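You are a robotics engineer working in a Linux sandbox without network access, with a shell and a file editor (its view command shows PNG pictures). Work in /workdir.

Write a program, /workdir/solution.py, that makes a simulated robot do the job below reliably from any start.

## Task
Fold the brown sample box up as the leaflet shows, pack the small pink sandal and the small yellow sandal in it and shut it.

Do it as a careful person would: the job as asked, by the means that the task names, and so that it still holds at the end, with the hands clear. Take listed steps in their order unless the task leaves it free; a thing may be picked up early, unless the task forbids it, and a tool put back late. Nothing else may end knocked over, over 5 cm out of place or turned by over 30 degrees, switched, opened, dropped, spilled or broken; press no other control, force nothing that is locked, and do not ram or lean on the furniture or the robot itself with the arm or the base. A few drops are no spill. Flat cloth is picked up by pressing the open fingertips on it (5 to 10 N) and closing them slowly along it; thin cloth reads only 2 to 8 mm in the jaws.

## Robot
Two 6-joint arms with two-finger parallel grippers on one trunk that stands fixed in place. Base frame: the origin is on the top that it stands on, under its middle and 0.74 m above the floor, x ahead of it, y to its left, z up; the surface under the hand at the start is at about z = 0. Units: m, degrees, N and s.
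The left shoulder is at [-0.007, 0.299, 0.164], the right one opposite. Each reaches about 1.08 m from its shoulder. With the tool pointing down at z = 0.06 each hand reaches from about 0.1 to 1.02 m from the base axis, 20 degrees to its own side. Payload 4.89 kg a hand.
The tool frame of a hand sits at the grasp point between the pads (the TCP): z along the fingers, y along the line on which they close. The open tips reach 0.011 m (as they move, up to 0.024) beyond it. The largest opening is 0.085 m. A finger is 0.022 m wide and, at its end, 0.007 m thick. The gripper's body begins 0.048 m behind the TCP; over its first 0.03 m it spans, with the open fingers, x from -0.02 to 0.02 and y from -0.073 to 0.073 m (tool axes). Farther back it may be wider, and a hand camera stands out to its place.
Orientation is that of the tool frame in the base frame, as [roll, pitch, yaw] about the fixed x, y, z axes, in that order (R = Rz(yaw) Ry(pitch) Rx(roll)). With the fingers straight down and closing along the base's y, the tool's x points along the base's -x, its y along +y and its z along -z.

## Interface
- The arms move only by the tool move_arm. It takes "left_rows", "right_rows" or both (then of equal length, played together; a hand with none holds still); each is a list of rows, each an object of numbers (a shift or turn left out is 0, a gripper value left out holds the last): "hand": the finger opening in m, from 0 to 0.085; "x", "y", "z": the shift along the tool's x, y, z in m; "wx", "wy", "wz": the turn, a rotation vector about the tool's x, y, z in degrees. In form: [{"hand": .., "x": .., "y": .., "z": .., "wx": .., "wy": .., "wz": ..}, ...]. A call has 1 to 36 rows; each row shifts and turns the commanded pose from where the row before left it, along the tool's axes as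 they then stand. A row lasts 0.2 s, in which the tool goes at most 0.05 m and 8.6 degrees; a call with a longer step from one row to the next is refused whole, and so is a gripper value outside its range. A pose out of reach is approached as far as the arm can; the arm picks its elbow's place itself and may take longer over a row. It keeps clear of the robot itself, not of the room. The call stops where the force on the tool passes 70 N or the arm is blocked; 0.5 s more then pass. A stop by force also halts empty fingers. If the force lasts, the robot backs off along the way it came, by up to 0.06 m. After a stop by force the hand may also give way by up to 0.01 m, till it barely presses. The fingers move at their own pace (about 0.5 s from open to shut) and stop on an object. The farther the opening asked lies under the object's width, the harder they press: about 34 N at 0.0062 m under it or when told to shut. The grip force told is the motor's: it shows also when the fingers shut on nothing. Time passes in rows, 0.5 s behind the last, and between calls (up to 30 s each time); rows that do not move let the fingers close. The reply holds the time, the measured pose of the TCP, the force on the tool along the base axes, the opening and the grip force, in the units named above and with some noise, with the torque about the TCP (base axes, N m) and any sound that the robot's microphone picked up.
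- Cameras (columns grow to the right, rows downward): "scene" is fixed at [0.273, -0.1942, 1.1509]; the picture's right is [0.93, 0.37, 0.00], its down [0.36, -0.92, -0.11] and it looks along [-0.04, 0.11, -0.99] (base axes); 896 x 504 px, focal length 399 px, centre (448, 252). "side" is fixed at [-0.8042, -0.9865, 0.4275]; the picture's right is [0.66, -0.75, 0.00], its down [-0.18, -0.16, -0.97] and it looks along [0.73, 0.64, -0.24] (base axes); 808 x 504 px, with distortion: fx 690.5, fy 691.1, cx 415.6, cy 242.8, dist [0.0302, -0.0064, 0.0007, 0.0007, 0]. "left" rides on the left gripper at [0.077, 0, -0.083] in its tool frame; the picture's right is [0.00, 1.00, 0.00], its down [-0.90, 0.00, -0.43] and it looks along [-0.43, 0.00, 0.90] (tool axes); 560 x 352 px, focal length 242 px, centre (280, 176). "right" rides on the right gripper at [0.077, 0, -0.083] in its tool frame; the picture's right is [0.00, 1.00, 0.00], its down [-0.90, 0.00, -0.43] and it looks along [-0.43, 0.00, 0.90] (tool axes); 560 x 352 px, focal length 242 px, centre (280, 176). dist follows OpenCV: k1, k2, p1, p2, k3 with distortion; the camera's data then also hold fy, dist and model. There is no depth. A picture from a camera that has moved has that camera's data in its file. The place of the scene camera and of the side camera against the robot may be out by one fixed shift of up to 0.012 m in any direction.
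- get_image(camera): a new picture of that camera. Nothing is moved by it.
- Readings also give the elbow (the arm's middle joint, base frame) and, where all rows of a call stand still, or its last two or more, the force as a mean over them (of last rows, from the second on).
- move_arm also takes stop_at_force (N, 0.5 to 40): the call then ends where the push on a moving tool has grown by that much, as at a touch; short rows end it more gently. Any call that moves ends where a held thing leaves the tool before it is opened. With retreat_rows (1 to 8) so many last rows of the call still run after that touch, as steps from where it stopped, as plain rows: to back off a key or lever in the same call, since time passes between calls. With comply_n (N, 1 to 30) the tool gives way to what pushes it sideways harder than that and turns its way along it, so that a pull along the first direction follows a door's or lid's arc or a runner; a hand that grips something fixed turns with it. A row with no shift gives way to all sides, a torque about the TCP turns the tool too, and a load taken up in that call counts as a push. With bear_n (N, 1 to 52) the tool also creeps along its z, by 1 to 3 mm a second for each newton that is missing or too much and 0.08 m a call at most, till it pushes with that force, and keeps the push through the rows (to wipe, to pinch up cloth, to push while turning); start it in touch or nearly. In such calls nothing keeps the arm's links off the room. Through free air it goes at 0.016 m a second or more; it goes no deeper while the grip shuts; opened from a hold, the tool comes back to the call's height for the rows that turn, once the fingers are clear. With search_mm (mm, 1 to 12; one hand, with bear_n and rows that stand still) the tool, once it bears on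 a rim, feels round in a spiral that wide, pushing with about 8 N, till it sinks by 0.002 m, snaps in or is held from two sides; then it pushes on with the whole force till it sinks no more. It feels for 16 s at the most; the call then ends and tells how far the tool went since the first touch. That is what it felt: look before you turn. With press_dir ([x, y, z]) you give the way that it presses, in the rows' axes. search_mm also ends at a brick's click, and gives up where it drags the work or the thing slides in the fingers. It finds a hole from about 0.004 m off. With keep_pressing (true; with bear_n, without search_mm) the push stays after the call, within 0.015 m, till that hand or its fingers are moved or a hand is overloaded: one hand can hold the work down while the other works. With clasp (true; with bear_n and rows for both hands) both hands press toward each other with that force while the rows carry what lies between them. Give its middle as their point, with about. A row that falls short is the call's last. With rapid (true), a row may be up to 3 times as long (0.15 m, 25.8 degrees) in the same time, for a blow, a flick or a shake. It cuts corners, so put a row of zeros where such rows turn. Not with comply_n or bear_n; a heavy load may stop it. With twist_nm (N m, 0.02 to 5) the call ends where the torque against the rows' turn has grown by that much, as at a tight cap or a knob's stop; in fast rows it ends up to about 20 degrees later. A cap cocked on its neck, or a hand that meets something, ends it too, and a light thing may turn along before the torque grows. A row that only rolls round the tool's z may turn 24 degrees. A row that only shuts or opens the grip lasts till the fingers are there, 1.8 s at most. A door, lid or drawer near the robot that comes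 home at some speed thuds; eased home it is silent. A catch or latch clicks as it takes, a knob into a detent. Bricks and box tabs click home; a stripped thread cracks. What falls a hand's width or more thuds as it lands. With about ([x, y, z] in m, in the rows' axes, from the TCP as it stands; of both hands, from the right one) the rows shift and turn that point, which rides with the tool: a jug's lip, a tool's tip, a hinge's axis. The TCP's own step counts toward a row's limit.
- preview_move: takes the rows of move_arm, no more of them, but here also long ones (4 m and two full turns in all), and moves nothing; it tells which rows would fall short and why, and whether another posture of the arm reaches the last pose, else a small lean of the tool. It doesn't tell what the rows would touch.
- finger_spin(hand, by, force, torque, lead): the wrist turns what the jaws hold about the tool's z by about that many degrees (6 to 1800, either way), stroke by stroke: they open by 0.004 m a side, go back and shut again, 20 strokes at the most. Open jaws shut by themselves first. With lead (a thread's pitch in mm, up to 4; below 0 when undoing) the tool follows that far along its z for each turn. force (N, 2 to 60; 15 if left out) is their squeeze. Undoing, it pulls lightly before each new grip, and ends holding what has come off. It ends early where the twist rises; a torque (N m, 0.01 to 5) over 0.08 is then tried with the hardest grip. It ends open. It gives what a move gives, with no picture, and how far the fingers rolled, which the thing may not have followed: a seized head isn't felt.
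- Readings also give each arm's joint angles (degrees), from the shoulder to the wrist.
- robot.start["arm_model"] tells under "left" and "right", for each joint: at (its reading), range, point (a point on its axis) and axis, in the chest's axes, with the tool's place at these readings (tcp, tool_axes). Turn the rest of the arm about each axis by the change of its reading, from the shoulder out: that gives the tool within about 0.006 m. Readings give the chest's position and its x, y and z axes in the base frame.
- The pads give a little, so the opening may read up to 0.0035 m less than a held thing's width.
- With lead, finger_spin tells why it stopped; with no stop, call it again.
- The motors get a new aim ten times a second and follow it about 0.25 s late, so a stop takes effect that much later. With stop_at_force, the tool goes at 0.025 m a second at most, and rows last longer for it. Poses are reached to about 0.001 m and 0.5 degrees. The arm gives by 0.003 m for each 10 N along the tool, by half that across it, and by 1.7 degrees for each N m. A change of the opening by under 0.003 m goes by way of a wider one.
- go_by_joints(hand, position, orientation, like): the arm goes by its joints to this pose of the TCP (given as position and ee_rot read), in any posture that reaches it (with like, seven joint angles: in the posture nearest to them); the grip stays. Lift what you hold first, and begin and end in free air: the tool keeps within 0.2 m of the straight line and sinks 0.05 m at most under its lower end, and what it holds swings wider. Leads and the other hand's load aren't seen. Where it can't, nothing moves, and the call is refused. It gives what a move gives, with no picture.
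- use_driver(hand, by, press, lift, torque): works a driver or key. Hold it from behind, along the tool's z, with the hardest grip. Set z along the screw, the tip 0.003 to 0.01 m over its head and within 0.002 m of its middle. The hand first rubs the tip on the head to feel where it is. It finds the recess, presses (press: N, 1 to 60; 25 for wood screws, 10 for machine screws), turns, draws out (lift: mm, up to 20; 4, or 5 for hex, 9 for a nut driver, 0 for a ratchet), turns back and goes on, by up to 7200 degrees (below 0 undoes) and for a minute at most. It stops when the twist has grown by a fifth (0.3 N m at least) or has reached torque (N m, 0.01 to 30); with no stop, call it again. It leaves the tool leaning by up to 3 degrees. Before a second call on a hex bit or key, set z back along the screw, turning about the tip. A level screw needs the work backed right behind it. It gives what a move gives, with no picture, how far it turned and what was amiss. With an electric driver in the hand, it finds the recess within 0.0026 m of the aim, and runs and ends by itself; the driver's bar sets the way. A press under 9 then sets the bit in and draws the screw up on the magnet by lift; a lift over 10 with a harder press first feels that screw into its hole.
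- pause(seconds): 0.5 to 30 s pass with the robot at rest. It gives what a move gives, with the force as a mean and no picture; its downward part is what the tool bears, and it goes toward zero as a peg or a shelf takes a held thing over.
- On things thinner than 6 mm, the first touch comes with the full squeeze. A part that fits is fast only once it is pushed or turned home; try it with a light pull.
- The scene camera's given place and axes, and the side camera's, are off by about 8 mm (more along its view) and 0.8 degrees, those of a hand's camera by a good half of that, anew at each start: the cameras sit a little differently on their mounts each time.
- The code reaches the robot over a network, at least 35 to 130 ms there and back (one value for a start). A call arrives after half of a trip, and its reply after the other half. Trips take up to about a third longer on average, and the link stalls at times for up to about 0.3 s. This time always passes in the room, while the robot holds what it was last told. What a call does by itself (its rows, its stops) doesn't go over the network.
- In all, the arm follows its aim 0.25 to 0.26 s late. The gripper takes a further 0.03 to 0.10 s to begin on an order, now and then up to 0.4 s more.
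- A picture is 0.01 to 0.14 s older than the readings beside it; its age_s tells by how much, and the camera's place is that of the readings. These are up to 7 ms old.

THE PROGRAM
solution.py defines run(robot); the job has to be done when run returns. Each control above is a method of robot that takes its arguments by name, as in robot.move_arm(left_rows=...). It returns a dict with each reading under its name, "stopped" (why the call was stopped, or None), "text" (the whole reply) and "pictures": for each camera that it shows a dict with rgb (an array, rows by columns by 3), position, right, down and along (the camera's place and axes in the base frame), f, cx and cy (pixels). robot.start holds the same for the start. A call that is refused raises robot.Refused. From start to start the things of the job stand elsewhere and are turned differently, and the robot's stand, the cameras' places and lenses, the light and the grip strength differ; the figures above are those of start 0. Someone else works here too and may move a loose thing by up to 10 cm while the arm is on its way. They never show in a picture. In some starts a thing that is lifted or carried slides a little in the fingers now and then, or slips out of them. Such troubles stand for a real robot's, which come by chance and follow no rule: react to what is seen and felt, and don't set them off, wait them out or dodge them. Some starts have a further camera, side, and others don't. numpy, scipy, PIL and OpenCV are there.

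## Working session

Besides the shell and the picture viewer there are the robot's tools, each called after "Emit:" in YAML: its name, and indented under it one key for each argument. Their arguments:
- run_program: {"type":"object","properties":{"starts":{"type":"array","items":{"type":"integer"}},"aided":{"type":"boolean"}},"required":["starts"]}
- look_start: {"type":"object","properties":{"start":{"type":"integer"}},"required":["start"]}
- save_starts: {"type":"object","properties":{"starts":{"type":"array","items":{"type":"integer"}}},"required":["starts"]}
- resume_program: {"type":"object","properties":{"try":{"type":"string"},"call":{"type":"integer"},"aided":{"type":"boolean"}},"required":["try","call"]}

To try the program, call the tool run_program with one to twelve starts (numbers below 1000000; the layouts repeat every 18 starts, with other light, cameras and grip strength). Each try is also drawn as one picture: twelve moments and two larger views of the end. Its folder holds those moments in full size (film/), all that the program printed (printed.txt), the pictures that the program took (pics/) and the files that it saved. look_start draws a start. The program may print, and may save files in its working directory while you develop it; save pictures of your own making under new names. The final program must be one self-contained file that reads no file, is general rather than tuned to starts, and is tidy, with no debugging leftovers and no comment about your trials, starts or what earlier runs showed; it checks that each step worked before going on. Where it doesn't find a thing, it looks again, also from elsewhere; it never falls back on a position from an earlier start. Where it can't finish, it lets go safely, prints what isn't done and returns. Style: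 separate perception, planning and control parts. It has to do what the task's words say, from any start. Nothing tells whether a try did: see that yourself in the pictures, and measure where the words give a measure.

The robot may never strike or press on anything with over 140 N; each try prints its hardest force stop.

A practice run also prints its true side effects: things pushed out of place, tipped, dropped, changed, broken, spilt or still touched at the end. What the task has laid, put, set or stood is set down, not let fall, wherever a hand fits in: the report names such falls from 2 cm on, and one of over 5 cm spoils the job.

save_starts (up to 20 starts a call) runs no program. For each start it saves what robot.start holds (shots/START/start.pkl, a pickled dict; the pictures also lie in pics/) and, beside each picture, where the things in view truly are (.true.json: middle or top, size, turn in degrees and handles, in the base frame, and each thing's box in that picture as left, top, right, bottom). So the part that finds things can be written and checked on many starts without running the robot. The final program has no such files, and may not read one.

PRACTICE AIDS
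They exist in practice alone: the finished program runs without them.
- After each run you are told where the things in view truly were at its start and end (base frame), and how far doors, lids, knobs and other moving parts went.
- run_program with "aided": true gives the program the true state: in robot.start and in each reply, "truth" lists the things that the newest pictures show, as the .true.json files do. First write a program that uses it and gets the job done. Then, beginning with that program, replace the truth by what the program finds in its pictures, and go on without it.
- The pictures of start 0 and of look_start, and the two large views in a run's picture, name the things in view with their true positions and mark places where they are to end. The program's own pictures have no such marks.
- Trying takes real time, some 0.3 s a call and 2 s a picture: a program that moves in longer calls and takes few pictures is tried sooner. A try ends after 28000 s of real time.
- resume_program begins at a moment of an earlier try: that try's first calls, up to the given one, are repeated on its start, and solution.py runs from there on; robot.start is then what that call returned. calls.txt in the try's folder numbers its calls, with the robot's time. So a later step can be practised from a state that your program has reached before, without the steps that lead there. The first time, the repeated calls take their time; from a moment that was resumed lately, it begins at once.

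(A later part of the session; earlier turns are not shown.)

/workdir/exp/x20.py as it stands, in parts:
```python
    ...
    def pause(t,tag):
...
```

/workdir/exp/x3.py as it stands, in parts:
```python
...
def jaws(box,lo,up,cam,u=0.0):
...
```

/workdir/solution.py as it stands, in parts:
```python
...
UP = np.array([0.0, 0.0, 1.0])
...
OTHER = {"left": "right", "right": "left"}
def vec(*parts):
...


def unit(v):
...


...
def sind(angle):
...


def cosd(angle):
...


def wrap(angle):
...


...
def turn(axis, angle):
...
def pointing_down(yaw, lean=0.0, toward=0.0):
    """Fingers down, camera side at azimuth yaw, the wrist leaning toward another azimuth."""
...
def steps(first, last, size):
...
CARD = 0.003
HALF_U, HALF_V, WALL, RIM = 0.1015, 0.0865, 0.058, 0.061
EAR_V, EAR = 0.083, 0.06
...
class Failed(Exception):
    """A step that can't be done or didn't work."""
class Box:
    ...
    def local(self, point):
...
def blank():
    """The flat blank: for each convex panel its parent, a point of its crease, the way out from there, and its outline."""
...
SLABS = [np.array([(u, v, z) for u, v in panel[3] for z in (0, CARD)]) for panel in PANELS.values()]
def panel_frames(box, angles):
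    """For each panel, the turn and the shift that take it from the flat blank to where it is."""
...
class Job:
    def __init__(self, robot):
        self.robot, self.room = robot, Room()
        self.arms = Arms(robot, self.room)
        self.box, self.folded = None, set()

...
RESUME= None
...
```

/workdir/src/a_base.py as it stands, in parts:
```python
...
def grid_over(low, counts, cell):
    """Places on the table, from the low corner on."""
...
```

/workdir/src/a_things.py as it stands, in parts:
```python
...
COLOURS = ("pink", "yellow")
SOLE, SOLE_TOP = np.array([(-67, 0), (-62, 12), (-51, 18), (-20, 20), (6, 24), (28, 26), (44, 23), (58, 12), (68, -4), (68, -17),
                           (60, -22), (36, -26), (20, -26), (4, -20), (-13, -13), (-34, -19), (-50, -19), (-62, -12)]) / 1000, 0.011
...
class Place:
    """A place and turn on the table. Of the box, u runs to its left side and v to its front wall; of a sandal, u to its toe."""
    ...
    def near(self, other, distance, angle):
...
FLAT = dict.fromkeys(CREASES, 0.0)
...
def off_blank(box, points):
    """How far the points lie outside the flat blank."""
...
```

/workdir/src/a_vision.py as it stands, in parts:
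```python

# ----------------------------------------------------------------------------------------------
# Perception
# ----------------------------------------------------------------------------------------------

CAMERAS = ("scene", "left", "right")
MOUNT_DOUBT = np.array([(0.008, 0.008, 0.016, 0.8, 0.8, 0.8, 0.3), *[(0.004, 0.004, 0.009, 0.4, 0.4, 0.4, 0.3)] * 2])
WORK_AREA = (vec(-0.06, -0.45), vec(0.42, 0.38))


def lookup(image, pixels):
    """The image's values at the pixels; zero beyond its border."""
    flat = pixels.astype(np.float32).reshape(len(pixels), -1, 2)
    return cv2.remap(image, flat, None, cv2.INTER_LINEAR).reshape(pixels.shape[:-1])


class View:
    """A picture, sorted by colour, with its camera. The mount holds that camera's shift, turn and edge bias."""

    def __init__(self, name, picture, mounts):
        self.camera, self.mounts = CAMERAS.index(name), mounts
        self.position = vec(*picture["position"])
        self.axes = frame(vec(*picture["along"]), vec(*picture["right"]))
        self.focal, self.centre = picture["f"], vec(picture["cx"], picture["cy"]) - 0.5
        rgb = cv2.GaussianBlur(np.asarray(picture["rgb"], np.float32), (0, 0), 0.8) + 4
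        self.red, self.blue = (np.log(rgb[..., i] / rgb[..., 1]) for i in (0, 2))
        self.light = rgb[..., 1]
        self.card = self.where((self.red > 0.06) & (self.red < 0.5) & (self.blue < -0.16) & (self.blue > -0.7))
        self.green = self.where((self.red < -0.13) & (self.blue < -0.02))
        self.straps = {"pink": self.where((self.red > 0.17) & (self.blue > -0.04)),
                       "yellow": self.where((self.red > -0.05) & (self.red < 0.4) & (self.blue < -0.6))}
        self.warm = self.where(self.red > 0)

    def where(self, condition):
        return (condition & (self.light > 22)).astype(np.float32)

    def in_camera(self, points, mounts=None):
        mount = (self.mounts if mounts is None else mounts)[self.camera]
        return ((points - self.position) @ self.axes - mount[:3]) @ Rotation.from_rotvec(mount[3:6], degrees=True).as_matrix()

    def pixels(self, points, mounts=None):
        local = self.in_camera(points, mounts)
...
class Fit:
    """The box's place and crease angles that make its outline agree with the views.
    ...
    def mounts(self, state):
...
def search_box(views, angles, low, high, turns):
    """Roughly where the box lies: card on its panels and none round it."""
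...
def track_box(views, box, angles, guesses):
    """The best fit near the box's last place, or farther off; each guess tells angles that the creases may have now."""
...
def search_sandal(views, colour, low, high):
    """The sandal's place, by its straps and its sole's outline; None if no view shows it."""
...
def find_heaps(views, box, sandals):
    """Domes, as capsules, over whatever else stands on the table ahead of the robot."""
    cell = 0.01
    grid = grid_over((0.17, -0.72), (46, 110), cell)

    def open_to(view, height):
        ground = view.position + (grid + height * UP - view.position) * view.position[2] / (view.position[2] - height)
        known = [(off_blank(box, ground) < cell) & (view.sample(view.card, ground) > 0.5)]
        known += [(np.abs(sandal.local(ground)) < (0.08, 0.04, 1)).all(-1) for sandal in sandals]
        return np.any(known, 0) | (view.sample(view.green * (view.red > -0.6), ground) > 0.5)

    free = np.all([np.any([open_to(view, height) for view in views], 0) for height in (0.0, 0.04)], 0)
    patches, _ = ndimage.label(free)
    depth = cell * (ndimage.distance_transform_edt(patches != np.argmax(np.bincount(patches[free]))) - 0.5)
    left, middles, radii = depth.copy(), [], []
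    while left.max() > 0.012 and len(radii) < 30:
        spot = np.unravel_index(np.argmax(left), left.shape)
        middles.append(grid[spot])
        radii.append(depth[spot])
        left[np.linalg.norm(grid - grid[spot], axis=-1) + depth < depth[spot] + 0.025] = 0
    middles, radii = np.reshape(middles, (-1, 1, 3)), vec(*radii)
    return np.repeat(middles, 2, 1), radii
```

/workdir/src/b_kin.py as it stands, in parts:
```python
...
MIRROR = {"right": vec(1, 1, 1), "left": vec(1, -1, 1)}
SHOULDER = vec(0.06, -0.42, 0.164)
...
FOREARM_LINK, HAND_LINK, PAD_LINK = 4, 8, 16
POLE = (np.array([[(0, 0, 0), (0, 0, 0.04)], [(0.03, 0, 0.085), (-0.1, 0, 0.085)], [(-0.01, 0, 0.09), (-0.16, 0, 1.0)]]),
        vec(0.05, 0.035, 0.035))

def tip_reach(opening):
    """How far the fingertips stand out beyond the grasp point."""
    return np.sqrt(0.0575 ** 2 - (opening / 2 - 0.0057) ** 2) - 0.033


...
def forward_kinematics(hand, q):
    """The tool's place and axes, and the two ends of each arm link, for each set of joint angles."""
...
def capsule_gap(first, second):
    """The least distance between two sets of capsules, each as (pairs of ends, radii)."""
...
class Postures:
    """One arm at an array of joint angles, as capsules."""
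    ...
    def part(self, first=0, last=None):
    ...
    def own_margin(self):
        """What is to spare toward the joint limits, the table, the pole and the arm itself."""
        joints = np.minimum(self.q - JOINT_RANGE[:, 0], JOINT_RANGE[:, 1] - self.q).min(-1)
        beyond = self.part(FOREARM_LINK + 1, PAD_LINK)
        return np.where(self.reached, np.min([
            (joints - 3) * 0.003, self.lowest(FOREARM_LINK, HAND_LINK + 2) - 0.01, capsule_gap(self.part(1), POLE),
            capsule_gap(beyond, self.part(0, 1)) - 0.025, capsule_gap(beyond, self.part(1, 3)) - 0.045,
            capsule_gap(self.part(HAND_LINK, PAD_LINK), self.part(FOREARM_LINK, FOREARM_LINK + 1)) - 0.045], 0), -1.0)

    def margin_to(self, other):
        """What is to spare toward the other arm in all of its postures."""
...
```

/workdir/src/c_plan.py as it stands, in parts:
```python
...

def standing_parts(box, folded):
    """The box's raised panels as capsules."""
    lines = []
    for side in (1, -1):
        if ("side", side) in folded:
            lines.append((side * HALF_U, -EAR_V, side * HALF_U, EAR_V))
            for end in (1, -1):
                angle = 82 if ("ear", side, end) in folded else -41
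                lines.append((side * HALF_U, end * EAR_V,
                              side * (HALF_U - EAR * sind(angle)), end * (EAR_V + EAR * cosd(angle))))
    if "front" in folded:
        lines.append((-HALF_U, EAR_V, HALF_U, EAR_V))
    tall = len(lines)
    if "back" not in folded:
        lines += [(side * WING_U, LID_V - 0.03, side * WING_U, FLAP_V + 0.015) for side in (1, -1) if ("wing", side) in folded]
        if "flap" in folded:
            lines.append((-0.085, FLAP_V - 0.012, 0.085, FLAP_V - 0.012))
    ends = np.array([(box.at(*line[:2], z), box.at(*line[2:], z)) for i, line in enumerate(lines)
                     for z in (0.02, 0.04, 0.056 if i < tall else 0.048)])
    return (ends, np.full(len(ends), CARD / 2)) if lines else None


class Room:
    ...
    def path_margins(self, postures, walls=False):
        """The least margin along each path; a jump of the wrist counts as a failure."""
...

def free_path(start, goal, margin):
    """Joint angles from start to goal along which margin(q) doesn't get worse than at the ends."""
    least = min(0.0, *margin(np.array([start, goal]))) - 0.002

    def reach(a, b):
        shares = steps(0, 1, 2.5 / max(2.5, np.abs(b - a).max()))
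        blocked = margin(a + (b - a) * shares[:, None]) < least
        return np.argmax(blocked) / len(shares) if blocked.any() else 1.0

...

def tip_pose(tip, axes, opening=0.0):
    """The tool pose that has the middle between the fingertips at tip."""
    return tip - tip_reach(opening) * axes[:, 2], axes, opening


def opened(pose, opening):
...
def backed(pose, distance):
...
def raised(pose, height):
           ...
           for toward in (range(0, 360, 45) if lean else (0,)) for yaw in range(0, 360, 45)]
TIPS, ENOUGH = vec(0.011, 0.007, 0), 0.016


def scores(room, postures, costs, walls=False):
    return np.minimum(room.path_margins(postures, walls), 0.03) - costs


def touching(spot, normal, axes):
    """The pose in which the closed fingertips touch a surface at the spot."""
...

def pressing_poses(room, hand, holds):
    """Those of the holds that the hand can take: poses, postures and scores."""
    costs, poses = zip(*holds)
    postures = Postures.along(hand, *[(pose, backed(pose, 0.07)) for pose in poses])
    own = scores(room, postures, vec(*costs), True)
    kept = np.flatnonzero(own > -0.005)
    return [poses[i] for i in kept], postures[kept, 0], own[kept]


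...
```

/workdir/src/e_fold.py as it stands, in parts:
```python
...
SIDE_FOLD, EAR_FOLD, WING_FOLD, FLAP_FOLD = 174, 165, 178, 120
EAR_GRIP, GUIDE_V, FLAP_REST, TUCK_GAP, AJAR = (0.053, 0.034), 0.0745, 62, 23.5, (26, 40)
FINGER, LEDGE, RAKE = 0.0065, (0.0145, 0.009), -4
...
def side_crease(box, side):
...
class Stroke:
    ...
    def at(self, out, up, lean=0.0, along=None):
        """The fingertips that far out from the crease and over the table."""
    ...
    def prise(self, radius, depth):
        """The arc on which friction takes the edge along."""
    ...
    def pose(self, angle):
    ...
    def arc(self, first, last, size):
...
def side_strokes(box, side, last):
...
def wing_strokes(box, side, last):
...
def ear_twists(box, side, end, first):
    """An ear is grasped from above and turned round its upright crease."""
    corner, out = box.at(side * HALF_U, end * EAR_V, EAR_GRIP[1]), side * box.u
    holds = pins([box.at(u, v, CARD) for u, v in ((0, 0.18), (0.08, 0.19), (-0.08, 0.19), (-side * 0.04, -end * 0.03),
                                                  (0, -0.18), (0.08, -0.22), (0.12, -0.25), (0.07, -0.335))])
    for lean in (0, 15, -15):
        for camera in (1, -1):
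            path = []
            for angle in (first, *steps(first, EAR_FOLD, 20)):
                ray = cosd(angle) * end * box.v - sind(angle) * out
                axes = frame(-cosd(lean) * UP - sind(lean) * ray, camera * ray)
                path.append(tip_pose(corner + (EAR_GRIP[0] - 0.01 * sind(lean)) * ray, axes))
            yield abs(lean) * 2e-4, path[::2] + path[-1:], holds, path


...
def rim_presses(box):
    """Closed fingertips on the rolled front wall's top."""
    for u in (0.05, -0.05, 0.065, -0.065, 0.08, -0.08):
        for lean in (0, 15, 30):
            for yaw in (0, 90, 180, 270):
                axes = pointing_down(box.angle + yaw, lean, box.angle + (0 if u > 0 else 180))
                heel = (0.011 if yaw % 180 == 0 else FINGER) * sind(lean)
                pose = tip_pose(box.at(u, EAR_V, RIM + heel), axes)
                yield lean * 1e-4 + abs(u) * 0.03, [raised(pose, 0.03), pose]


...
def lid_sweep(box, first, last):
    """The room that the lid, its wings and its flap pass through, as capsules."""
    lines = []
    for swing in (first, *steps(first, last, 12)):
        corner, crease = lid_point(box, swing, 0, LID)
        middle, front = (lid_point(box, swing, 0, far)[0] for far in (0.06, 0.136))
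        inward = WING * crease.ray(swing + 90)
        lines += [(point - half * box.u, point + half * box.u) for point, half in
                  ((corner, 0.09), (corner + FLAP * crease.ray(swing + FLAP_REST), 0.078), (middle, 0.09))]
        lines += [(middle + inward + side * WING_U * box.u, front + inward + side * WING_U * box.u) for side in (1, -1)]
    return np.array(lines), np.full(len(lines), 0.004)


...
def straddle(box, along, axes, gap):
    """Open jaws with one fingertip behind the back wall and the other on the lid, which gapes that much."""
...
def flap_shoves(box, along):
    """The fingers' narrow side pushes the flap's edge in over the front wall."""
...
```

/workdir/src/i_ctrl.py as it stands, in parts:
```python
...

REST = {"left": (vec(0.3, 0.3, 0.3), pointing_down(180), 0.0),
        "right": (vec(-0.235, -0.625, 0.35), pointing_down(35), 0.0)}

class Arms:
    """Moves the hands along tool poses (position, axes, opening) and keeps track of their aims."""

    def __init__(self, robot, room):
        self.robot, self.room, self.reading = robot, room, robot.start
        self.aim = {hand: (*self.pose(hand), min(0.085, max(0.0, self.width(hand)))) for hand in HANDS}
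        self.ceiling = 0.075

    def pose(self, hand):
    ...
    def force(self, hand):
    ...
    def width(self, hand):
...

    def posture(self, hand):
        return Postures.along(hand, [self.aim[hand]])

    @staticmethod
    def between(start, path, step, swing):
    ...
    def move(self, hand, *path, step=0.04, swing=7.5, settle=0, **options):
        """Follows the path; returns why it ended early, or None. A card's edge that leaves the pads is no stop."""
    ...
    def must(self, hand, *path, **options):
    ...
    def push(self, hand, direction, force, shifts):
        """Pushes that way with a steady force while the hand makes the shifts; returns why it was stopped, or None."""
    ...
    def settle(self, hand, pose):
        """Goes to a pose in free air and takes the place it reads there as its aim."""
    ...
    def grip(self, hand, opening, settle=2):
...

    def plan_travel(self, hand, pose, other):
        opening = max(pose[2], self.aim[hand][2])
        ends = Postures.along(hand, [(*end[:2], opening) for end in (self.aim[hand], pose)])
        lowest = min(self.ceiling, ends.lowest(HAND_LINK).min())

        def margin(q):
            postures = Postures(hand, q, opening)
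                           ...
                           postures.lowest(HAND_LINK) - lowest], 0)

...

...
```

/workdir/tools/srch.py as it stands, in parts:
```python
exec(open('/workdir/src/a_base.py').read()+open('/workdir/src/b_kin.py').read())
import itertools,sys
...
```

View /workdir/v/a.png

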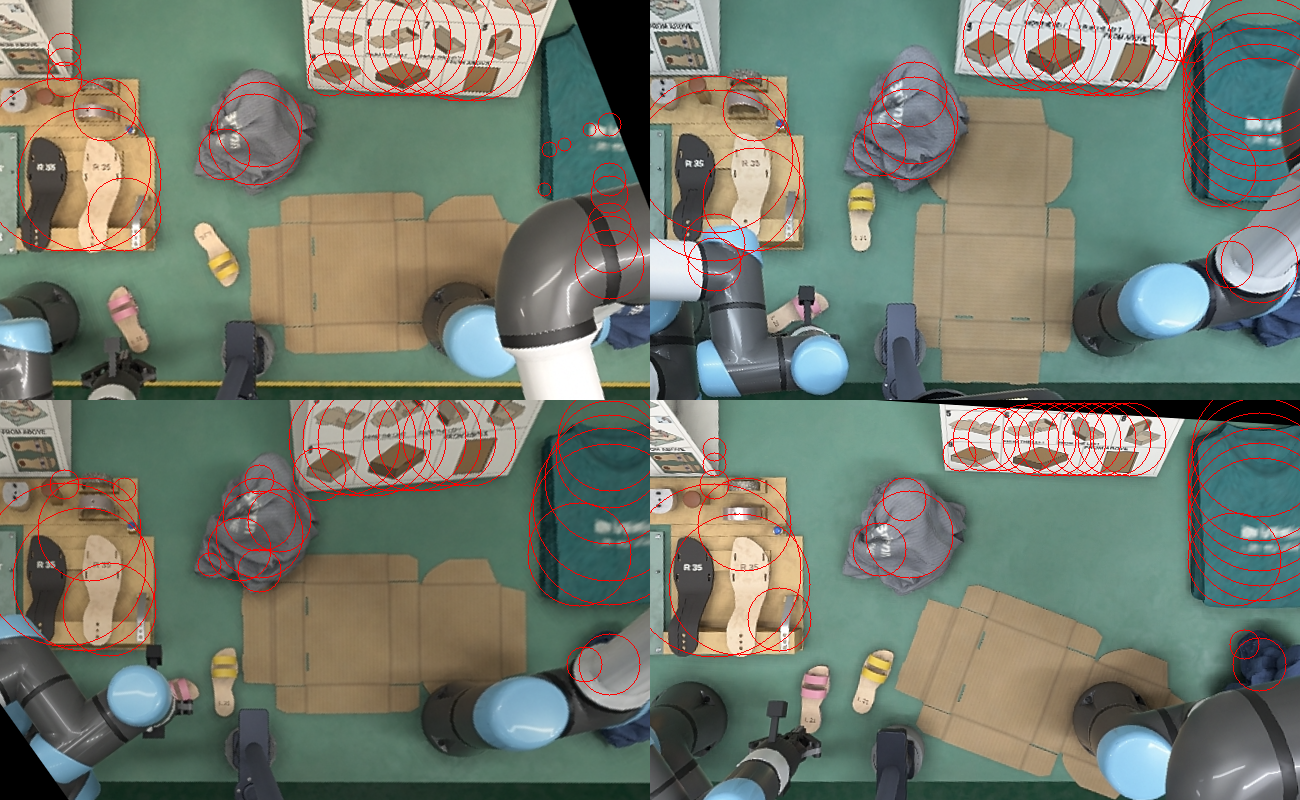

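```bash
cd /workdir; python3 - <<'P'
s=open('src/a_vision.py').read()
i=s.index('    left, middles, radii = depth.copy()')
s=s[:i]+'''    left, domes = depth.copy(), []
    while left.max() > 0.012 and len(domes) < 30:
        spot = np.unravel_index(np.argmax(left), left.shape)
        top = min(0.6 * depth[spot], 0.15 - depth[spot])
        domes.append((grid[spot] + min(0.0, top) * UP, grid[spot] + top * UP, depth[spot]))
        left[np.linalg.norm(grid - grid[spot], axis=-1) + depth < 1.2 * depth[spot] + 0.02] = 0
    return domes

'''
s=s.replace('"""Domes, as capsules, over whatever','"""Domes (two ends, radius) over whatever')
open('src/a_vision.py','w').write(s)

s=open('src/b_kin.py').read()
i=s.index('POLE = ('); j=s.index('def tip_reach')
s=s[:i]+'''POLE = [((0, 0, 0), (0, 0, 0.04), 0.05), ((0.03, 0, 0.085), (-0.1, 0, 0.085), 0.035), ((-0.01, 0, 0.09), (-0.16, 0, 1.0), 0.035)]
FOOTINGS = [(SHOULDER * m * vec(1, 1, 0), SHOULDER * m, 0.095) for m in MIRROR.values()]


def capsules(parts):
    """Parts (end, end, radius) as arrays of ends and of radii."""
    return np.array([part[:2] for part in parts], float), vec(*[part[2] for part in parts])


'''+s[j:]
s=s.replace('capsule_gap(self.part(1), POLE)','capsule_gap(self.part(1), capsules(POLE))')
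open('src/b_kin.py','w').write(s)

s=open('src/c_plan.py').read()
i=s.index('def standing_parts'); j=s.index('def free_path')
s=s[:i]+'''RESTS = {"left": [(vec(0.3, 0.3, 0.3), pointing_down(180), 0.0)],
         "right": [(vec(0.36, -0.42, 0.3), pointing_down(180), 0.0), (vec(-0.235, -0.625, 0.35), pointing_down(35), 0.0)]}


def panel_edges(box, angles):
    """The two ends of each panel's edges, and which of these edges are raised."""
    corners = [(slab[::2] + slab[1::2]) / 2 @ axes.T + origin for slab, axes, origin in zip(SLABS, *panel_frames(box, angles))]
    ends = np.concatenate([np.stack([ring, np.roll(ring, -1, 0)], 1) for ring in corners])
    return ends, ends[..., 2].mean(1) > 0.011


def sandal_parts(sandal):
    return [(sandal.at(-0.048, 0), sandal.at(0, 0), 0.02), (sandal.at(0.02, 0, 0.003), sandal.at(0.042, 0, 0.003), 0.027)]


class Room:
    """What there is to keep clear of: the things that lie about, the box's raised panels, and what lies beyond the work area."""

    def __init__(self, things=(), walls=(), floor=0.075):
        self.things, self.walls, self.floor = list(things), list(walls), floor

    def margin(self, postures, walls=False):
        ends, radii = postures.part(FOREARM_LINK)
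        x, y, z = np.moveaxis(ends, -1, 0)
        beyond = np.maximum((0.7 * z - np.maximum(x - 0.49, -0.72 - y)) / 1.22, z - 0.27)
        margins = [postures.own_margin(), (beyond.min(-1) - radii).min(-1)]
        if self.things:
            margins.append(capsule_gap((ends, radii), capsules(self.things)))
        if walls and self.walls:
            margins.append(capsule_gap(postures.part(1), capsules(self.walls)))
        return np.min(margins, 0)

    def scores(self, postures, costs, walls=False):
        """The least margin along each path, less its cost; a jump of the wrist counts as a failure."""
        jumps = (np.abs(np.diff(postures.q, axis=-2)) > 120).any((-1, -2))
        return np.where(jumps, -1.0, np.minimum(self.margin(postures, walls).min(-1), 0.03)) - costs

    def crowding(self, boxes, angles):
        """For each of the box's places, how deep its raised edges and its flat ones get into other things."""
        ends, up = panel_edges(Place(0, 0, 0), angles)
        ends = np.array([ends @ box.axes.T + box.origin for box in boxes])[:, :, None]
        raised_gaps = capsule_gap((ends[:, up], vec(0.006)), capsules(self.things + POLE + FOOTINGS))
        flat_gaps = capsule_gap((ends[:, ~up], vec(0.0)), capsules(self.things)) if self.things else np.zeros((len(boxes), 0))
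        return -raised_gaps.min(1, initial=0.0), -flat_gaps.min(1, initial=0.0)


'''+s[j:]
i=s.index('def tip_pose')
s=s[:i]+'''def plan_travel(room, hand, start, goal, other, load=0.0):
    """Tool poses that lead through free air from start to goal, or None; load tells how far a held thing stands out."""
    opening, other = max(start[2], goal[2]), Postures.along(OTHER[hand], [other])
    ends = Postures.along(hand, [(*end[:2], opening) for end in (start, goal)])
    lowest = min(room.floor + load / 2, ends.lowest(HAND_LINK).min())

    def margin(q):
        postures = Postures(hand, q, opening)
        margins = [room.margin(postures, True), postures.margin_to(other), postures.lowest(HAND_LINK) - lowest]
        if load:
            held = np.repeat(postures.positions[:, None, None], 2, 2)
            margins.append(capsule_gap((held, vec(load)), capsules(POLE + FOOTINGS + room.walls)))
        return np.min(margins, 0)

    if not ends.reached.all() or ends.margin_to(other)[0, 1] < -0.006:
        return None
    corners = free_path(*ends.q[0], margin)
    if corners is None:
        return None
    path, last = [], start
    joints = np.array([a + (b - a) * share for a, b in zip(corners, corners[1:])
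                       for share in steps(0, 1, 1 / max(1.0, np.abs(b - a).max()))])
    dense = [(position, axes, goal[2]) for position, axes in zip(*forward_kinematics(hand, joints)[:2])]
    for here, ahead in zip(dense, dense[1:]):
        if np.linalg.norm(ahead[0] - last[0]) > 0.047 or np.trace(last[1].T @ ahead[1]) < 1 + 2 * cosd(8.2):
            path.append(here)
            last = here
    return path + [goal]


def free_rests(room, hand):
    return [pose for pose in RESTS[hand] if room.margin(Postures.along(hand, [pose]), True).min() > 0]


def plan_legs(room, aims, goals, load=0.0):
    """The travels (hand, path) that bring both hands to their goals; one may first have to make way."""
    orders = [[(hand, goals[hand]), (OTHER[hand], goals[OTHER[hand]])] for hand in HANDS[::-1]]
    orders += [[(hand, rest), (OTHER[hand], goals[OTHER[hand]]), (hand, goals[hand])]
               for hand in HANDS for rest in free_rests(room, hand)]
    for order in orders:
        now, legs = dict(aims), []
        for hand, goal in order:
            if not alike(now[hand], goal):
                legs.append((hand, plan_travel(room, hand, now[hand], goal, now[OTHER[hand]], load)))
                now[hand] = goal
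                if legs[-1][1] is None:
                    break
        else:
            return legs
    return None


def alike(first, second):
    return np.linalg.norm(first[0] - second[0]) < 0.012 and np.trace(first[1].T @ second[1]) > 1 + 2 * cosd(5)


'''+s[i:]
s=s.replace('''def scores(room, postures, costs, walls=False):
    return np.minimum(room.path_margins(postures, walls), 0.03) - costs


''','')
s=s.replace('TIPS, ENOUGH = vec(0.011, 0.007, 0), 0.016','TIPS, HOVER = vec(0.011, 0.007, 0), 0.08\nHOPELESS, FAIR, AMPLE = -0.005, 0.004, 0.016')
i=s.index('def pressing_poses')
s=s[:i]+'''def usable_holds(room, hand, holds):
    """Those of the holds that the hand can take: their numbers, postures (on the card and over it) and scores."""
    costs, poses = zip(*holds)
    postures = Postures.along(hand, *[(pose, backed(pose, HOVER)) for pose in poses])
    scores = room.scores(postures, vec(*costs), True)
    kept = np.flatnonzero(scores > HOPELESS)
    return kept, postures[kept, 0], postures[kept, 1], scores[kept]


def plan_pair(room, options, shunned=()):
    """The best of the options (cost, path, holds, detail): one hand follows the path while the other takes a hold.

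    Returns its score, and the working hand with the numbers of the option and of the hold."""
    options, best, usable = list(options), (HOPELESS, None), {}
    postures = {hand: Postures.along(hand, *[option[1] for option in options]) for hand in HANDS}
    ranked = sorted(((own - 0.01 * ((hand, i) in shunned), hand, i) for hand in HANDS
                     for i, own in enumerate(room.scores(postures[hand], vec(*[option[0] for option in options])))), reverse=True)
    for own, hand, i in ranked:
        if own <= best[0] or best[0] >= AMPLE:
            break
        holds = options[i][2]
        if (hand, id(holds)) not in usable:
            usable[hand, id(holds)] = usable_holds(room, OTHER[hand], holds)
        numbers, pressing, hovering, margins = usable[hand, id(holds)]
        if len(numbers):
            margins = np.min([margins, pressing.margin_to(postures[hand][i]), hovering.margin_to(postures[hand][i, :1])], 0)
            if margins.max() > best[0]:
                best = (min(own, margins.max()), (hand, i, numbers[np.argmax(margins)]))
    return best


def plan_alone(room, options, stands, walls=False):
    """The best of the options (cost, path) for one hand; stands tells, for each hand that may work, where the other may stand.

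    Returns its score, and the working hand with the option's number and the other hand's pose."""
    options, best = list(options), (HOPELESS, None)
    for hand, others in stands.items():
        postures = Postures.along(hand, *[path for _, path in options])
        costs = vec(*[cost for cost, _ in options])
        own = room.scores(postures, costs, walls)
        kept = np.flatnonzero(own > best[0])
        for rank, other in enumerate(others if len(kept) else ()):
            apart = postures[kept].margin_to(Postures.along(OTHER[hand], [other])).min(-1)
            margins = np.minimum(own[kept], apart + 0.01 - costs[kept]) - 0.003 * rank - (apart < 0)
            if margins.max() > best[0]:
                best = (margins.max(), (hand, kept[np.argmax(margins)], other))
    return best

'''
open('src/c_plan.py','w').write(s)

open('src/d_view.py','w').write('''
# ----------------------------------------------------------------------------------------------
# Planning: looks and moves of the whole box
# ----------------------------------------------------------------------------------------------

HAND_CAMERA, SIGHT = vec(0.077, 0, -0.083), unit(vec(-0.22, 0, 0.97))
SIDE_PLACE, FRONT_PLACE, FLAP_PLACE = Place(0.2, -0.135, 28), Place(0.16, -0.13, -4), Place(0.16, -0.19, 45)
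WING_PLACE, LID_PLACE = Place(0.155, -0.195, 65), Place(0.19, -0.13, 37)
WORK_PLACES = (SIDE_PLACE, FRONT_PLACE, FLAP_PLACE, WING_PLACE, LID_PLACE)


def viewpoints(target, distance, yaw):
    """Tool poses from which the hand's camera sees the target above the fingers, with the camera side near that yaw."""
    for aside in (0, 45, -45, 90, -90, 135, -135, 180):
        for lean, toward in ((0, 0), *((20, toward) for toward in range(0, 360, 45))):
            axes = pointing_down(yaw + aside, lean, toward)
            yield abs(aside) * 1e-4 + lean * 2e-4, [(target - axes @ (distance * SIGHT + HAND_CAMERA), axes, 0.0)]


def places_round(place, reach, turns):
    """Places round the given one, the nearest first."""
    shifts = [(x, y, swing) for x in np.linspace(-reach, reach, 9) for y in np.linspace(-reach, reach, 9) for swing in turns]
    shifts.sort(key=lambda shift: math.hypot(shift[0], shift[1], 0.003 * shift[2]))
    return [Place(place.origin[0] + x, place.origin[1] + y, place.angle + swing) for x, y, swing in shifts]


def plan_route(room, box, goal, angles):
    """The box's places on its way to the goal, bent aside where that keeps it off other things."""
    swing, shift = wrap(goal.angle - box.angle), goal.origin - box.origin
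    shares, routes = steps(0, 1, 1 / max(1, abs(swing) / 7, np.linalg.norm(shift) / 0.02)), []
    for bend in grid_over((-0.05, -0.05), (5, 5), 0.025).reshape(-1, 3):
        route = [Place(*(box.origin + share * shift + sind(180 * share) * bend)[:2], box.angle + share * swing) for share in shares]
        high, low = room.crowding(route, angles)
        routes.append((np.mean(20 * high + low) + 0.3 * np.linalg.norm(bend), route))
    return min(routes, key=lambda costed: costed[0])[1]


def drag_paths(box, goal):
    """Closed fingertips slide the flat blank."""
    for u, v in ((0, 0), (0.04, 0), (0, 0.04), (0.04, 0.04)):
        for yaw in range(0, 360, 45):
            start, end = (tip_pose(place.at(u, v, CARD), pointing_down(yaw)) for place in (box, goal))
            yield math.hypot(u, v) * 0.2, [raised(start, HOVER), start, end]


def carry_paths(box, route, sides):
    """The box is slid along the route by a side wall."""
    for side in sides:
        for along in (0.0, 0.03, -0.03):
            for camera in (1, -1):
                crease = side_crease(box, side)
                held = crease.grasp(90, along, camera, 0.0)
                start = (held[0] + 0.016 * crease.out, held[1], 0.07)
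                yield abs(along) * 0.05, [backed(start, 0.06), start, (*held[:2], 0.035), held] + [
                    side_crease(stage, side).grasp(90, along, camera, 0.0) for stage in route]

''')

s=open('src/e_fold.py').read()
s=s.replace('yield abs(lean) * 2e-4, path[::2] + path[-1:], holds, path','yield abs(lean) * 2e-4, [backed(opened(path[0], 0.035), 0.06), *path[::2], path[-1]], holds, path')
s=s.replace('EAR_GRIP, GUIDE_V, FLAP_REST, TUCK_GAP, AJAR = (0.053, 0.034), 0.0745, 62, 23.5, (26, 40)','EAR_GRIP, GUIDE_V, FLAP_REST, TUCK_GAP = (0.053, 0.034), 0.0745, 62, 23.5')
s=s.replace('    return np.array(lines), np.full(len(lines), 0.004)','    return [(*line, 0.004) for line in lines]')
s=s.replace('pose = tip_pose(box.at(u, EAR_V, RIM + heel), axes)','pose = tip_pose(box.at(u, EAR_V - 0.003, RIM + heel), axes)')
open('src/e_fold.py','w').write(s)

open('src/f_pack.py','w').write('''
# ----------------------------------------------------------------------------------------------
# Planning: the sandals
# ----------------------------------------------------------------------------------------------

BALL, SANDAL_REACH = 0.022, 0.09
GRIPS = [(flip, lean, tilt) for flip in (0, 180) for lean in (0, 17, -17, 34, -34, 50, -50) for tilt in (0, 9, -9, 18, -18)]


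def sandal_grasp(sandal, grip, opening, ground=0.0):
    """The jaws across the straps, their tips just over the ground; the wrist leans along the sandal and tilts across it."""
    flip, lean, tilt = grip
    axes = turn(sandal.v, lean) @ turn(sandal.u, tilt) @ pointing_down(sandal.angle + flip)
    height = ground + 0.003 + 0.011 * abs(sind(lean)) + 0.033 * abs(sind(tilt))
    return sandal.at(BALL, 0, height) - tip_reach(0.052) * axes[:, 2], axes, opening


def grip_cost(grip):
    return abs(grip[1]) * 2e-4 + abs(grip[2]) * 7e-4


def sandal_path(sandal, grip, opening, ground=0.0):
    grasp = sandal_grasp(sandal, grip, opening, ground)
    return [raised(grasp, 0.125), grasp]


def plan_transfer(room, sandal, goals, grips, stands):
    """The best way to take a sandal to one of the goals (cost, place, ground): score, and hand, grip, goal and the other hand's pose."""
    best = (HOPELESS - 0.03, None)
    for hand, others in stands.items():
        postures = Postures.along(hand, *[sandal_path(sandal, grip, 0.072) for grip in grips])
        margins = room.scores(postures, 0.0, True)
        ranked = sorted(((min(margin, 0.008) - grip_cost(grip), i) for i, (margin, grip) in enumerate(zip(margins, grips))
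                         if margin > HOPELESS), reverse=True)
        for own, i in ranked[:8]:
            if own > best[0]:
                clear = [other for other in others if postures[i].margin_to(Postures.along(OTHER[hand], [other])).min() > 0]
                score, choice = plan_alone(room, [(cost, sandal_path(place, grips[i], 0.06, ground)) for cost, place, ground in goals],
                                           {hand: clear}, True)
                if choice and own + min(0.0, score - 0.008) > best[0]:
                    best = (own + min(0.0, score - 0.008), (hand, grips[i], goals[choice[1]], choice[2]))
    return best


def room_beside(sandal, boxes):
    """The gap between a sandal and the blank, over the box's places."""
    points = np.array([sandal.at(u, v) for u, v in SOLE[::2]])
    return min(off_blank(box, points).min() for box in boxes)


def parking_goals(room, boxes):
    """Free places that are out of the box's way and that an upright hand reaches."""
    places = [Place(x, y, angle) for x in np.arange(0.02, 0.4, 0.015) for y in np.arange(0.0, 0.28, 0.015) for angle in range(0, 360, 30)]
    ends = np.array([capsules(sandal_parts(place))[0] for place in places])
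    gaps = capsule_gap((ends, vec(0.022, 0.034)), capsules(room.things + POLE + FOOTINGS))
    spare = [(min(gap, room_beside(place, boxes) - 0.02, 0.02), place) for gap, place in zip(gaps, places) if gap > 0]
    spare = [(gap, place) for gap, place in spare if gap > 0]
    if not spare:
        return []
    reach = np.max([room.scores(Postures.along("left", *[sandal_path(place, (flip, 0, 0), 0.072) for _, place in spare]), 0.0)
                    for flip in (0, 180)], 0)
    goals = [(0.004 - 0.2 * gap + 0.3 * np.clip(0.008 - margin, 0, 0.015), place, 0.0) for (gap, place), margin in zip(spare, reach)]
    return [min(alike_goals, key=lambda goal: goal[0]) for angle in range(0, 360, 30) for half in (True, False)
            if (alike_goals := [goal for goal in goals if goal[1].angle == wrap(angle) and (goal[1].origin[0] < 0.16) == half])]


def packing_goals(box, others):
    """The places side by side in the box that no other sandal takes."""
    goals = [(0.0, Place(*box.at(u, -0.002)[:2], box.angle + swing), CARD) for u in (-0.033, 0.033) for swing in (90, -90)]
    return [goal for goal in goals if not any(goal[1].near(other, 0.05, 181) for other in others)]


def lies_in(box, sandal):
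    u, v, _ = box.local(np.array([sandal.at(u, v) for u, v in SOLE])).T
    return (np.abs(u) < HALF_U).all() and (np.abs(v + 0.002) < HALF_V - 0.002).all()

''')

s=open('src/i_ctrl.py').read()
i=s.index('REST = {'); j=s.index('class Arms')
s=s[:i]+s[j:]
s=s.replace('''    def __init__(self, robot, room):
        self.robot, self.room, self.reading = robot, room, robot.start
''','''    def __init__(self, robot):
        self.robot, self.reading = robot, robot.start
''').replace('        self.ceiling = 0.075\n','')
s=s.replace('''    def posture(self, hand):
        return Postures.along(hand, [self.aim[hand]])

''','')
i=s.index('    def plan_travel')
s=s[:i]+'''    def reach(self, room, goals, load=0.0):
        """Brings the hands through free air to their goals."""
        legs = plan_legs(room, self.aim, {**self.aim, **goals}, load)
        if legs is None:
            raise Failed("no free path for the hands")
        for hand, path in legs:
            self.must(hand, *path, step=0.048, swing=8.3, settle=1)
            self.aim[hand] = (*self.pose(hand), path[-1][2])

    def stands(self, room, hands=HANDS):
        """For each of the hands, where the other one may stand meanwhile."""
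        return {hand: [self.aim[OTHER[hand]], *free_rests(room, OTHER[hand])] for hand in hands}

    def bear_down(self, hand, pose, force):
        depth = force / 4500
        for _ in range(4):
            self.must(hand, raised(pose, -depth), step=0.005)
            if self.force(hand)[2] > force - 4:
                return
            depth += (force - self.force(hand)[2]) / 2800
        raise Failed("the card isn't felt under the fingertips")

    def pin(self, hand, pose, force):
        self.must(hand, backed(raised(pose, 0.004), 0.04), raised(pose, 0.004))
        self.bear_down(hand, pose, force)

    def unpin(self, hand, pose):
        self.must(hand, raised(pose, 0.002), raised(pose, 0.012), backed(raised(pose, 0.012), HOVER - 0.012))

    def let_go(self):
        """Lets go of the card and takes the hands up."""
        for hand in sorted(HANDS, key=lambda hand: -self.pose(hand)[0][2]):
            self.aim[hand] = (*self.pose(hand), self.aim[hand][2])
            if self.width(hand) > self.aim[hand][2] + 0.0015:
                self.grip(hand, min(0.085, self.width(hand) + 0.015))
            if self.aim[hand][0][2] < 0.13:
                self.move(hand, raised(self.aim[hand], 0.01), raised(self.aim[hand], 0.14 - self.aim[hand][0][2]))

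'''
open('src/i_ctrl.py','w').write(s)
P
cat > src/j_job.py <<'P'

# ----------------------------------------------------------------------------------------------
# Control: the folds
# ----------------------------------------------------------------------------------------------

def prise_edge(arms, hand, stroke):
    """Pushes on a flat panel's edge and takes it along upward, so that it stays ajar."""
    radius, depth = stroke.crease.reach + 0.006, 0.0025
    arms.settle(hand, stroke.start)
    for _ in range(3):
        if arms.move(hand, stroke.at(radius + FINGER, -depth, RAKE), step=0.004):
            return
        if arms.force(hand)[2] > 5:
            break
        depth += (8 - arms.force(hand)[2]) / 3500
    ground = arms.pose(hand)[0][2]
    radius -= 0.008
    for _ in range(6):
        if arms.move(hand, stroke.at(radius + FINGER, -depth, RAKE), step=0.004) or arms.pose(hand)[0][2] > ground + 0.0018:
            return
        felt = arms.force(hand) @ stroke.crease.out
        if felt > 10:
            break
        radius -= min(0.0035, (13 - felt) / 2000)
    arms.move(hand, *stroke.prise(radius, depth))


def raise_panel(arms, hand, hold, stroke, angle):
    """Prises a panel ajar if it is flat, then takes it with the fingers' backs till it stands."""
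    holder, ajar = OTHER[hand], angle > 12
    arms.pin(holder, hold, 40)
    for _ in range(6):
        if not ajar:
            prise_edge(arms, hand, stroke)
        arms.must(hand, raised(stroke.start, max(arms.aim[hand][0][2] - stroke.start[0][2], 0.0)), stroke.start, step=0.02)
        arms.move(hand, stroke.pose(15), *stroke.arc(15, 85, 7))
        ajar = arms.force(hand)[2] > 8
        if not ajar and (angle > 40 or arms.force(hand) @ stroke.crease.out > 1.8):
            return
        if arms.force(holder)[2] < 25:
            arms.bear_down(holder, hold, 40)
        if not ajar:
            arms.must(hand, raised(stroke.start, 0.04))
    raise Failed("the fingertips don't catch the panel's edge")


def fold_over(arms, hand, hold, stroke, angle, last):
    """Folds a panel far enough over that it springs back to where it belongs."""
    raise_panel(arms, hand, hold, stroke, angle)
    arms.must(hand, *stroke.arc(85, last - 25, 7), *stroke.arc(last - 25, last, 4), settle=3)
    arms.must(hand, *stroke.arc(last, 50, 12), raised(stroke.pose(50), 0.07))
    arms.unpin(OTHER[hand], hold)


def pinch(arms, hand, what):
    if not 0.0012 < arms.grip(hand, 0.0, 3) < 0.007:
        raise Failed(f"the jaws missed {what}")


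def twist_ear(arms, hand, hold, path, dwell):
    arms.pin(OTHER[hand], hold, 30)
    arms.must(hand, opened(path[0], 0.035))
    pinch(arms, hand, "the ear")
    arms.must(hand, *path[1:], swing=8.4, settle=dwell)
    clear = opened(path[-4], 0.035)
    arms.must(hand, *path[-2:-5:-1], swing=8.4)
    arms.must(hand, clear, clear, clear, backed(clear, 0.06))
    arms.unpin(OTHER[hand], hold)


def roll_front(arms, hand, hold, stroke, rise, roll, angle):
    """Rolls the front wall over the ears and keeps it in the jaws."""
    if angle > 20:
        arms.pin(OTHER[hand], hold, 40)
        arms.must(hand, raised(stroke.start, 0.02), step=0.02)
    else:
        raise_panel(arms, hand, hold, stroke, 0.0)
    arms.must(hand, *rise[angle > 20:], step=0.012)
    arms.must(hand, *roll, step=0.006)
    if not 0.006 < arms.grip(hand, 0.004, 3) < 0.018:
        raise Failed("the front wall isn't between the jaws")
    arms.unpin(OTHER[hand], hold)


def press_tabs(arms, hand, over, rim):
    """Presses on the front wall till its tabs click home; tells how many did."""
    clicks = 0
    arms.must(hand, raised(rim, 0.004))
    for depth in np.arange(0.004, 0.028, 0.003):
        stopped = arms.move(hand, raised(rim, -depth), step=0.004)
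        clicks += arms.reading["text"].count("click")
        if stopped or clicks >= 2 or arms.force(hand)[2] > 58:
            break
    arms.must(hand, raised(rim, 0.004), over)
    return clicks


def lift_lid(arms, hand, hold, path):
    arms.pin(OTHER[hand], hold, 35)
    arms.must(hand, opened(path[0], 0.04))
    pinch(arms, hand, "the lid's wing")
    arms.must(hand, *path[1:], settle=23)
    clear = opened(path[6], 0.04)
    arms.must(hand, *path[-2:5:-1])
    arms.must(hand, clear, clear, clear, backed(clear, 0.06))
    arms.unpin(OTHER[hand], hold)


def push_lid(arms, hand, hold, path):
    arms.pin(OTHER[hand], hold, 25)
    arms.must(hand, *path[:-7])
    arms.must(hand, *path[-7:-3], step=0.01)
    arms.must(hand, *path[-3:], step=0.01)
    arms.unpin(OTHER[hand], hold)


def tuck_flap(arms, hand, box, along, shove):
    """The hand that straddles the lid presses it home while the other guides the flap in."""
    axes, (over, start, middle, end) = arms.aim[hand][1], shove
    arms.must(OTHER[hand], start)
    arms.must(OTHER[hand], middle, end, step=0.006)
    arms.must(hand, straddle(box, along, axes, 11), step=0.003)
    arms.must(OTHER[hand], raised(start, 0.003), over)
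    arms.must(hand, straddle(box, along, axes, -3), step=0.003, settle=3)
    position, _, opening = arms.aim[hand]
    clear = (position - 0.006 * box.v + 0.004 * UP, axes, opening)
    arms.must(hand, clear, raised(clear, 0.1))


# ----------------------------------------------------------------------------------------------
# Control: the job
# ----------------------------------------------------------------------------------------------

TRIES = 5
SHUT = {"back": 89.0, "lid": 92.0, "flap": 88.0}


def chosen(scored, what):
    if scored[1] is None:
        raise Failed(f"no room to {what}")
    return scored[1]


class Job:
    """What is known of the box, the sandals and the table, and the steps of the work."""

    def __init__(self, robot):
        self.robot, self.arms = robot, Arms(robot)
        self.mounts, self.heaps = np.zeros(MOUNT_DOUBT.shape), None
        self.box, self.angles, self.latched = None, dict(FLAT), False
        self.sandals, self.packed = {}, set()
        self.guesses, self.tried = [{}], []

    def room(self, box=None, without=None, lid=None):
        """The room with the box at that place, without a sandal, and with the lid's sweep between two angles."""
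        if self.heaps is None:
            return Room(floor=0.17)
        box, swing = box or self.box, self.angles["back"] + self.angles["lid"]
        ends, up = panel_edges(box, self.angles)
        lid = lid or (swing > 12 and (swing - 7, swing + 7))
        sandals = [part for colour, sandal in self.sandals.items() if colour != without for part in sandal_parts(sandal)]
        return Room(self.heaps + sandals * (not self.packed or bool(without)),
                    [(*edge, CARD / 2) for edge in ends[up]] + (lid_sweep(box, *lid) if lid else []))

    def views(self, *cameras):
        return [View(name, self.robot.get_image(camera=name)["pictures"][name], self.mounts) for name in cameras]

    def hover(self, options, what, hands=HANDS):
        """Brings a hand to the start of the best option, with the other out of its way; returns that hand and the option's number."""
        room = self.room()
        hand, number, other = chosen(plan_alone(room, options, self.arms.stands(room, hands)), what)
        self.arms.reach(room, {hand: options[number][1][0], OTHER[hand]: other})
        return hand, number

    def peer(self, target, distance, yaw, hands=HANDS):
        """Takes a hand's camera to where it sees the target; returns its view."""
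        room, options = self.room(), list(viewpoints(target, distance, yaw))
        options = [(cost, path) for cost, path in options if room.margin(Postures.along(hands[0], path), True).min() > 0] or options
        return self.views(self.hover(options, "look", hands)[0])[0]

    def survey(self):
        """Finds the box, the cameras' mounts, the sandals and the free part of the table."""
        self.mounts[:] = 0
        views = self.views(*CAMERAS)
        target = search_box(views, FLAT, *WORK_AREA, range(0, 360, 4)).at(0.02, 0.02)
        for hand in HANDS[::-1]:
            self.arms.reach(self.room(), {OTHER[hand]: RESTS[OTHER[hand]][-1]})
            views += [self.peer(target, distance, yaw, (hand,)) for distance, yaw in ((0.36, 180), (0.3, -90), (0.27, 0))]
            views += self.views("scene")
        fit = Fit(views, search_box(views[3:], FLAT, *WORK_AREA, range(0, 360, 4)), FLAT, calibrate=True)
        if not fit.sound:
            raise Failed("the flat box isn't seen")
        self.box = fit.box
        views += [self.peer(vec(0.16, 0.14, 0), 0.34, 0, ("left",)), *self.views("scene")]
        self.spot_sandals(views[-2:])
        self.heaps = find_heaps(views, self.box, self.sandals.values())

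    def spot_sandals(self, views):
        for colour in set(COLOURS) - self.packed:
            self.sandals[colour] = search_sandal(views, colour, *WORK_AREA) or self.sandals.get(colour)
        self.sandals = {colour: sandal for colour, sandal in self.sandals.items() if sandal}

    def find_sandal(self, colour):
        """Looks for a sandal near its last place, then all over the work area."""
        targets = [self.sandals[colour].origin] if colour in self.sandals else []
        targets += [vec(0.16, 0.14, 0), self.box.origin, vec(0.3, 0.05, 0), vec(0.08, 0.1, 0), vec(0.3, -0.3, 0)]
        for count, target in enumerate(targets):
            sandal = search_sandal([self.peer(target, 0.34, 90 * count), *self.views("scene")], colour, *WORK_AREA)
            if sandal:
                self.sandals[colour] = sandal
                return
        raise Failed(f"the {colour} sandal isn't seen")

    def look(self):
        """Finds the box and its creases' angles again, from other viewpoints too if need be."""
        views = self.views(*CAMERAS)
        self.spot_sandals(views)
        for yaw in (180, -90, 0, 90, None):
            fit = track_box(views, self.box, self.angles, self.guesses)
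            if fit.sound:
                self.box, self.angles, self.guesses = fit.box, fit.angles, [{}]
                return
            if yaw is not None:
                views = [*views[-2:], self.peer(fit.box.origin, 0.42, yaw), *self.views("scene")]
        raise Failed("the box isn't seen")

    def look_again(self):
        """Looks just before the hands touch the box."""
        before, aims = self.box, dict(self.arms.aim)
        self.look()
        if not self.box.near(before, 0.012, 4):
            raise Failed("the box isn't where it was")
        self.arms.reach(self.room(), aims)

    def persist(self, what, done, action, tries=TRIES):
        """Does a step till it is seen to be done."""
        self.tried = []
        for _ in range(tries):
            if done():
                return
            try:
                action()
            except (Failed, self.robot.Refused) as trouble:
                print(f"Trouble with the step '{what}': {trouble}")
                self.arms.let_go()
                if self.heaps is not None:
                    self.look()
        if not done():
            raise Failed(what)

    def drag(self, goal):
        hand, number = self.hover(list(drag_paths(self.box, goal)), "slide the blank")
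        self.look_again()
        _, start, end = list(drag_paths(self.box, goal))[number][1]
        self.arms.pin(hand, start, 14)
        shift = end[0] - start[0]
        shares = steps(0, 1, 1 / min(30, max(1, np.linalg.norm(shift) / 0.005)))
        self.arms.push(hand, -UP, 14, [share * shift for share in (*shares, 1, 1)])
        self.box = Place(*(self.box.origin + self.arms.pose(hand)[0] - start[0])[:2], self.box.angle)
        self.arms.must(hand, raised(self.arms.aim[hand], 0.004), raised(self.arms.aim[hand], 0.12))
        self.look()

    def carry(self, goal):
        """Slides the box to the goal, or as far toward it as one grasp allows."""
        arms, room, sides = self.arms, self.room(), [side for side in (1, -1) if self.angles["side", side] > 60]
        route = plan_route(room, self.box, goal, self.angles)
        while len(route) > 1 and plan_alone(room, carry_paths(self.box, route, sides), arms.stands(room))[0] < 0:
            route = route[:len(route) * 2 // 3]
        hand, number = self.hover(list(carry_paths(self.box, route, sides)), "move the box")
        self.look_again()
        path = list(carry_paths(self.box, route, sides))[number][1]
        arms.must(hand, path[1])
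        arms.must(hand, path[2], path[3], step=0.008, settle=2)
        if arms.width(hand) < 0.0012:
            raise Failed("the jaws missed the side wall")
        self.box = route[-1]
        arms.must(hand, *path[4:], settle=1)
        position, axes, _ = arms.aim[hand]
        clear = (position + 0.016 * np.sign(self.box.local(position)[0]) * self.box.u, axes, 0.07)
        arms.must(hand, (position, axes, 0.035), (position, axes, 0.035), clear, clear, backed(clear, 0.07))

    def bring(self, place, options, sweep, lid):
        """Moves the box to the place, or near it, where the panels have room to swing and the arms to work."""
        flat = max(self.angles["side", 1], self.angles["side", -1]) < 60
        places = places_round(self.box, 0.1, (0,)) if flat else places_round(place or self.box, 0.03, (0, 8, -8))
        places = [self.box] * (not flat and self.box.near(places[0], 0.012, 5)) + places
        high = np.max([self.room().crowding(places, {**self.angles, **angles})[0] for angles in sweep], 0)
        low, best = self.room().crowding(places, self.angles)[1], (HOPELESS, None)
        for i in np.argsort(np.maximum(high - 0.004, 0) + np.maximum(low - low[0] - 0.01, 0), kind="stable")[:20]:
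            best = max(best, (plan_pair(self.room(places[i], lid=lid), options(places[i]))[0], places[i]), key=lambda scored: scored[0])
            if best[0] >= FAIR:
                break
        goal = chosen(best, "work on the box")
        for _ in range(4):
            if self.box.near(goal, 0.008, 180 if flat else 2):
                return
            (self.drag if flat else self.carry)(goal)

    def set_up(self, place, options, sweep=({},), lid=None):
        """Gets the box and both hands ready for one of the options; returns the working hand, the other's hold and the detail."""
        for colour in COLOURS:
            self.clear_away(colour)
        self.bring(place, options, sweep, lid)
        ways = list(options(self.box))
        hand, number, hold = chosen(plan_pair(self.room(lid=lid), ways, self.tried[:-1]), "work on the box")
        self.tried.append((hand, number))
        self.arms.reach(self.room(), {hand: ways[number][1][0], OTHER[hand]: backed(ways[number][2][hold][1], HOVER)})
        self.look_again()
        _, _, holds, detail = list(options(self.box))[number]
        return hand, holds[hold][1], detail

    def expect(self, *guesses):
        """Tells the next look how the creases may stand; they may also be as they were."""
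        self.guesses = [*guesses, {}]

    def fold_panel(self, crease, place, options, last, *guesses):
        sweep = [{crease: angle} for angle in (14, 45, 90, last - 30)]
        hand, hold, stroke = self.set_up(place, lambda box: options(box, last), sweep)
        self.expect(*guesses, {crease: 30.0})
        fold_over(self.arms, hand, hold, stroke, self.angles[crease], last)
        self.look()

    def fold_side(self, side, place):
        self.fold_panel(("side", side), place, lambda box, last: side_strokes(box, side, last), SIDE_FOLD,
                        {("side", side): 90.0, ("ear", side, 1): -39.0, ("ear", side, -1): -39.0})

    def fold_wing(self, side, place):
        self.fold_panel(("wing", side), place, lambda box, last: wing_strokes(box, side, last), WING_FOLD, {("wing", side): 90.0})

    def fold_flap(self, place):
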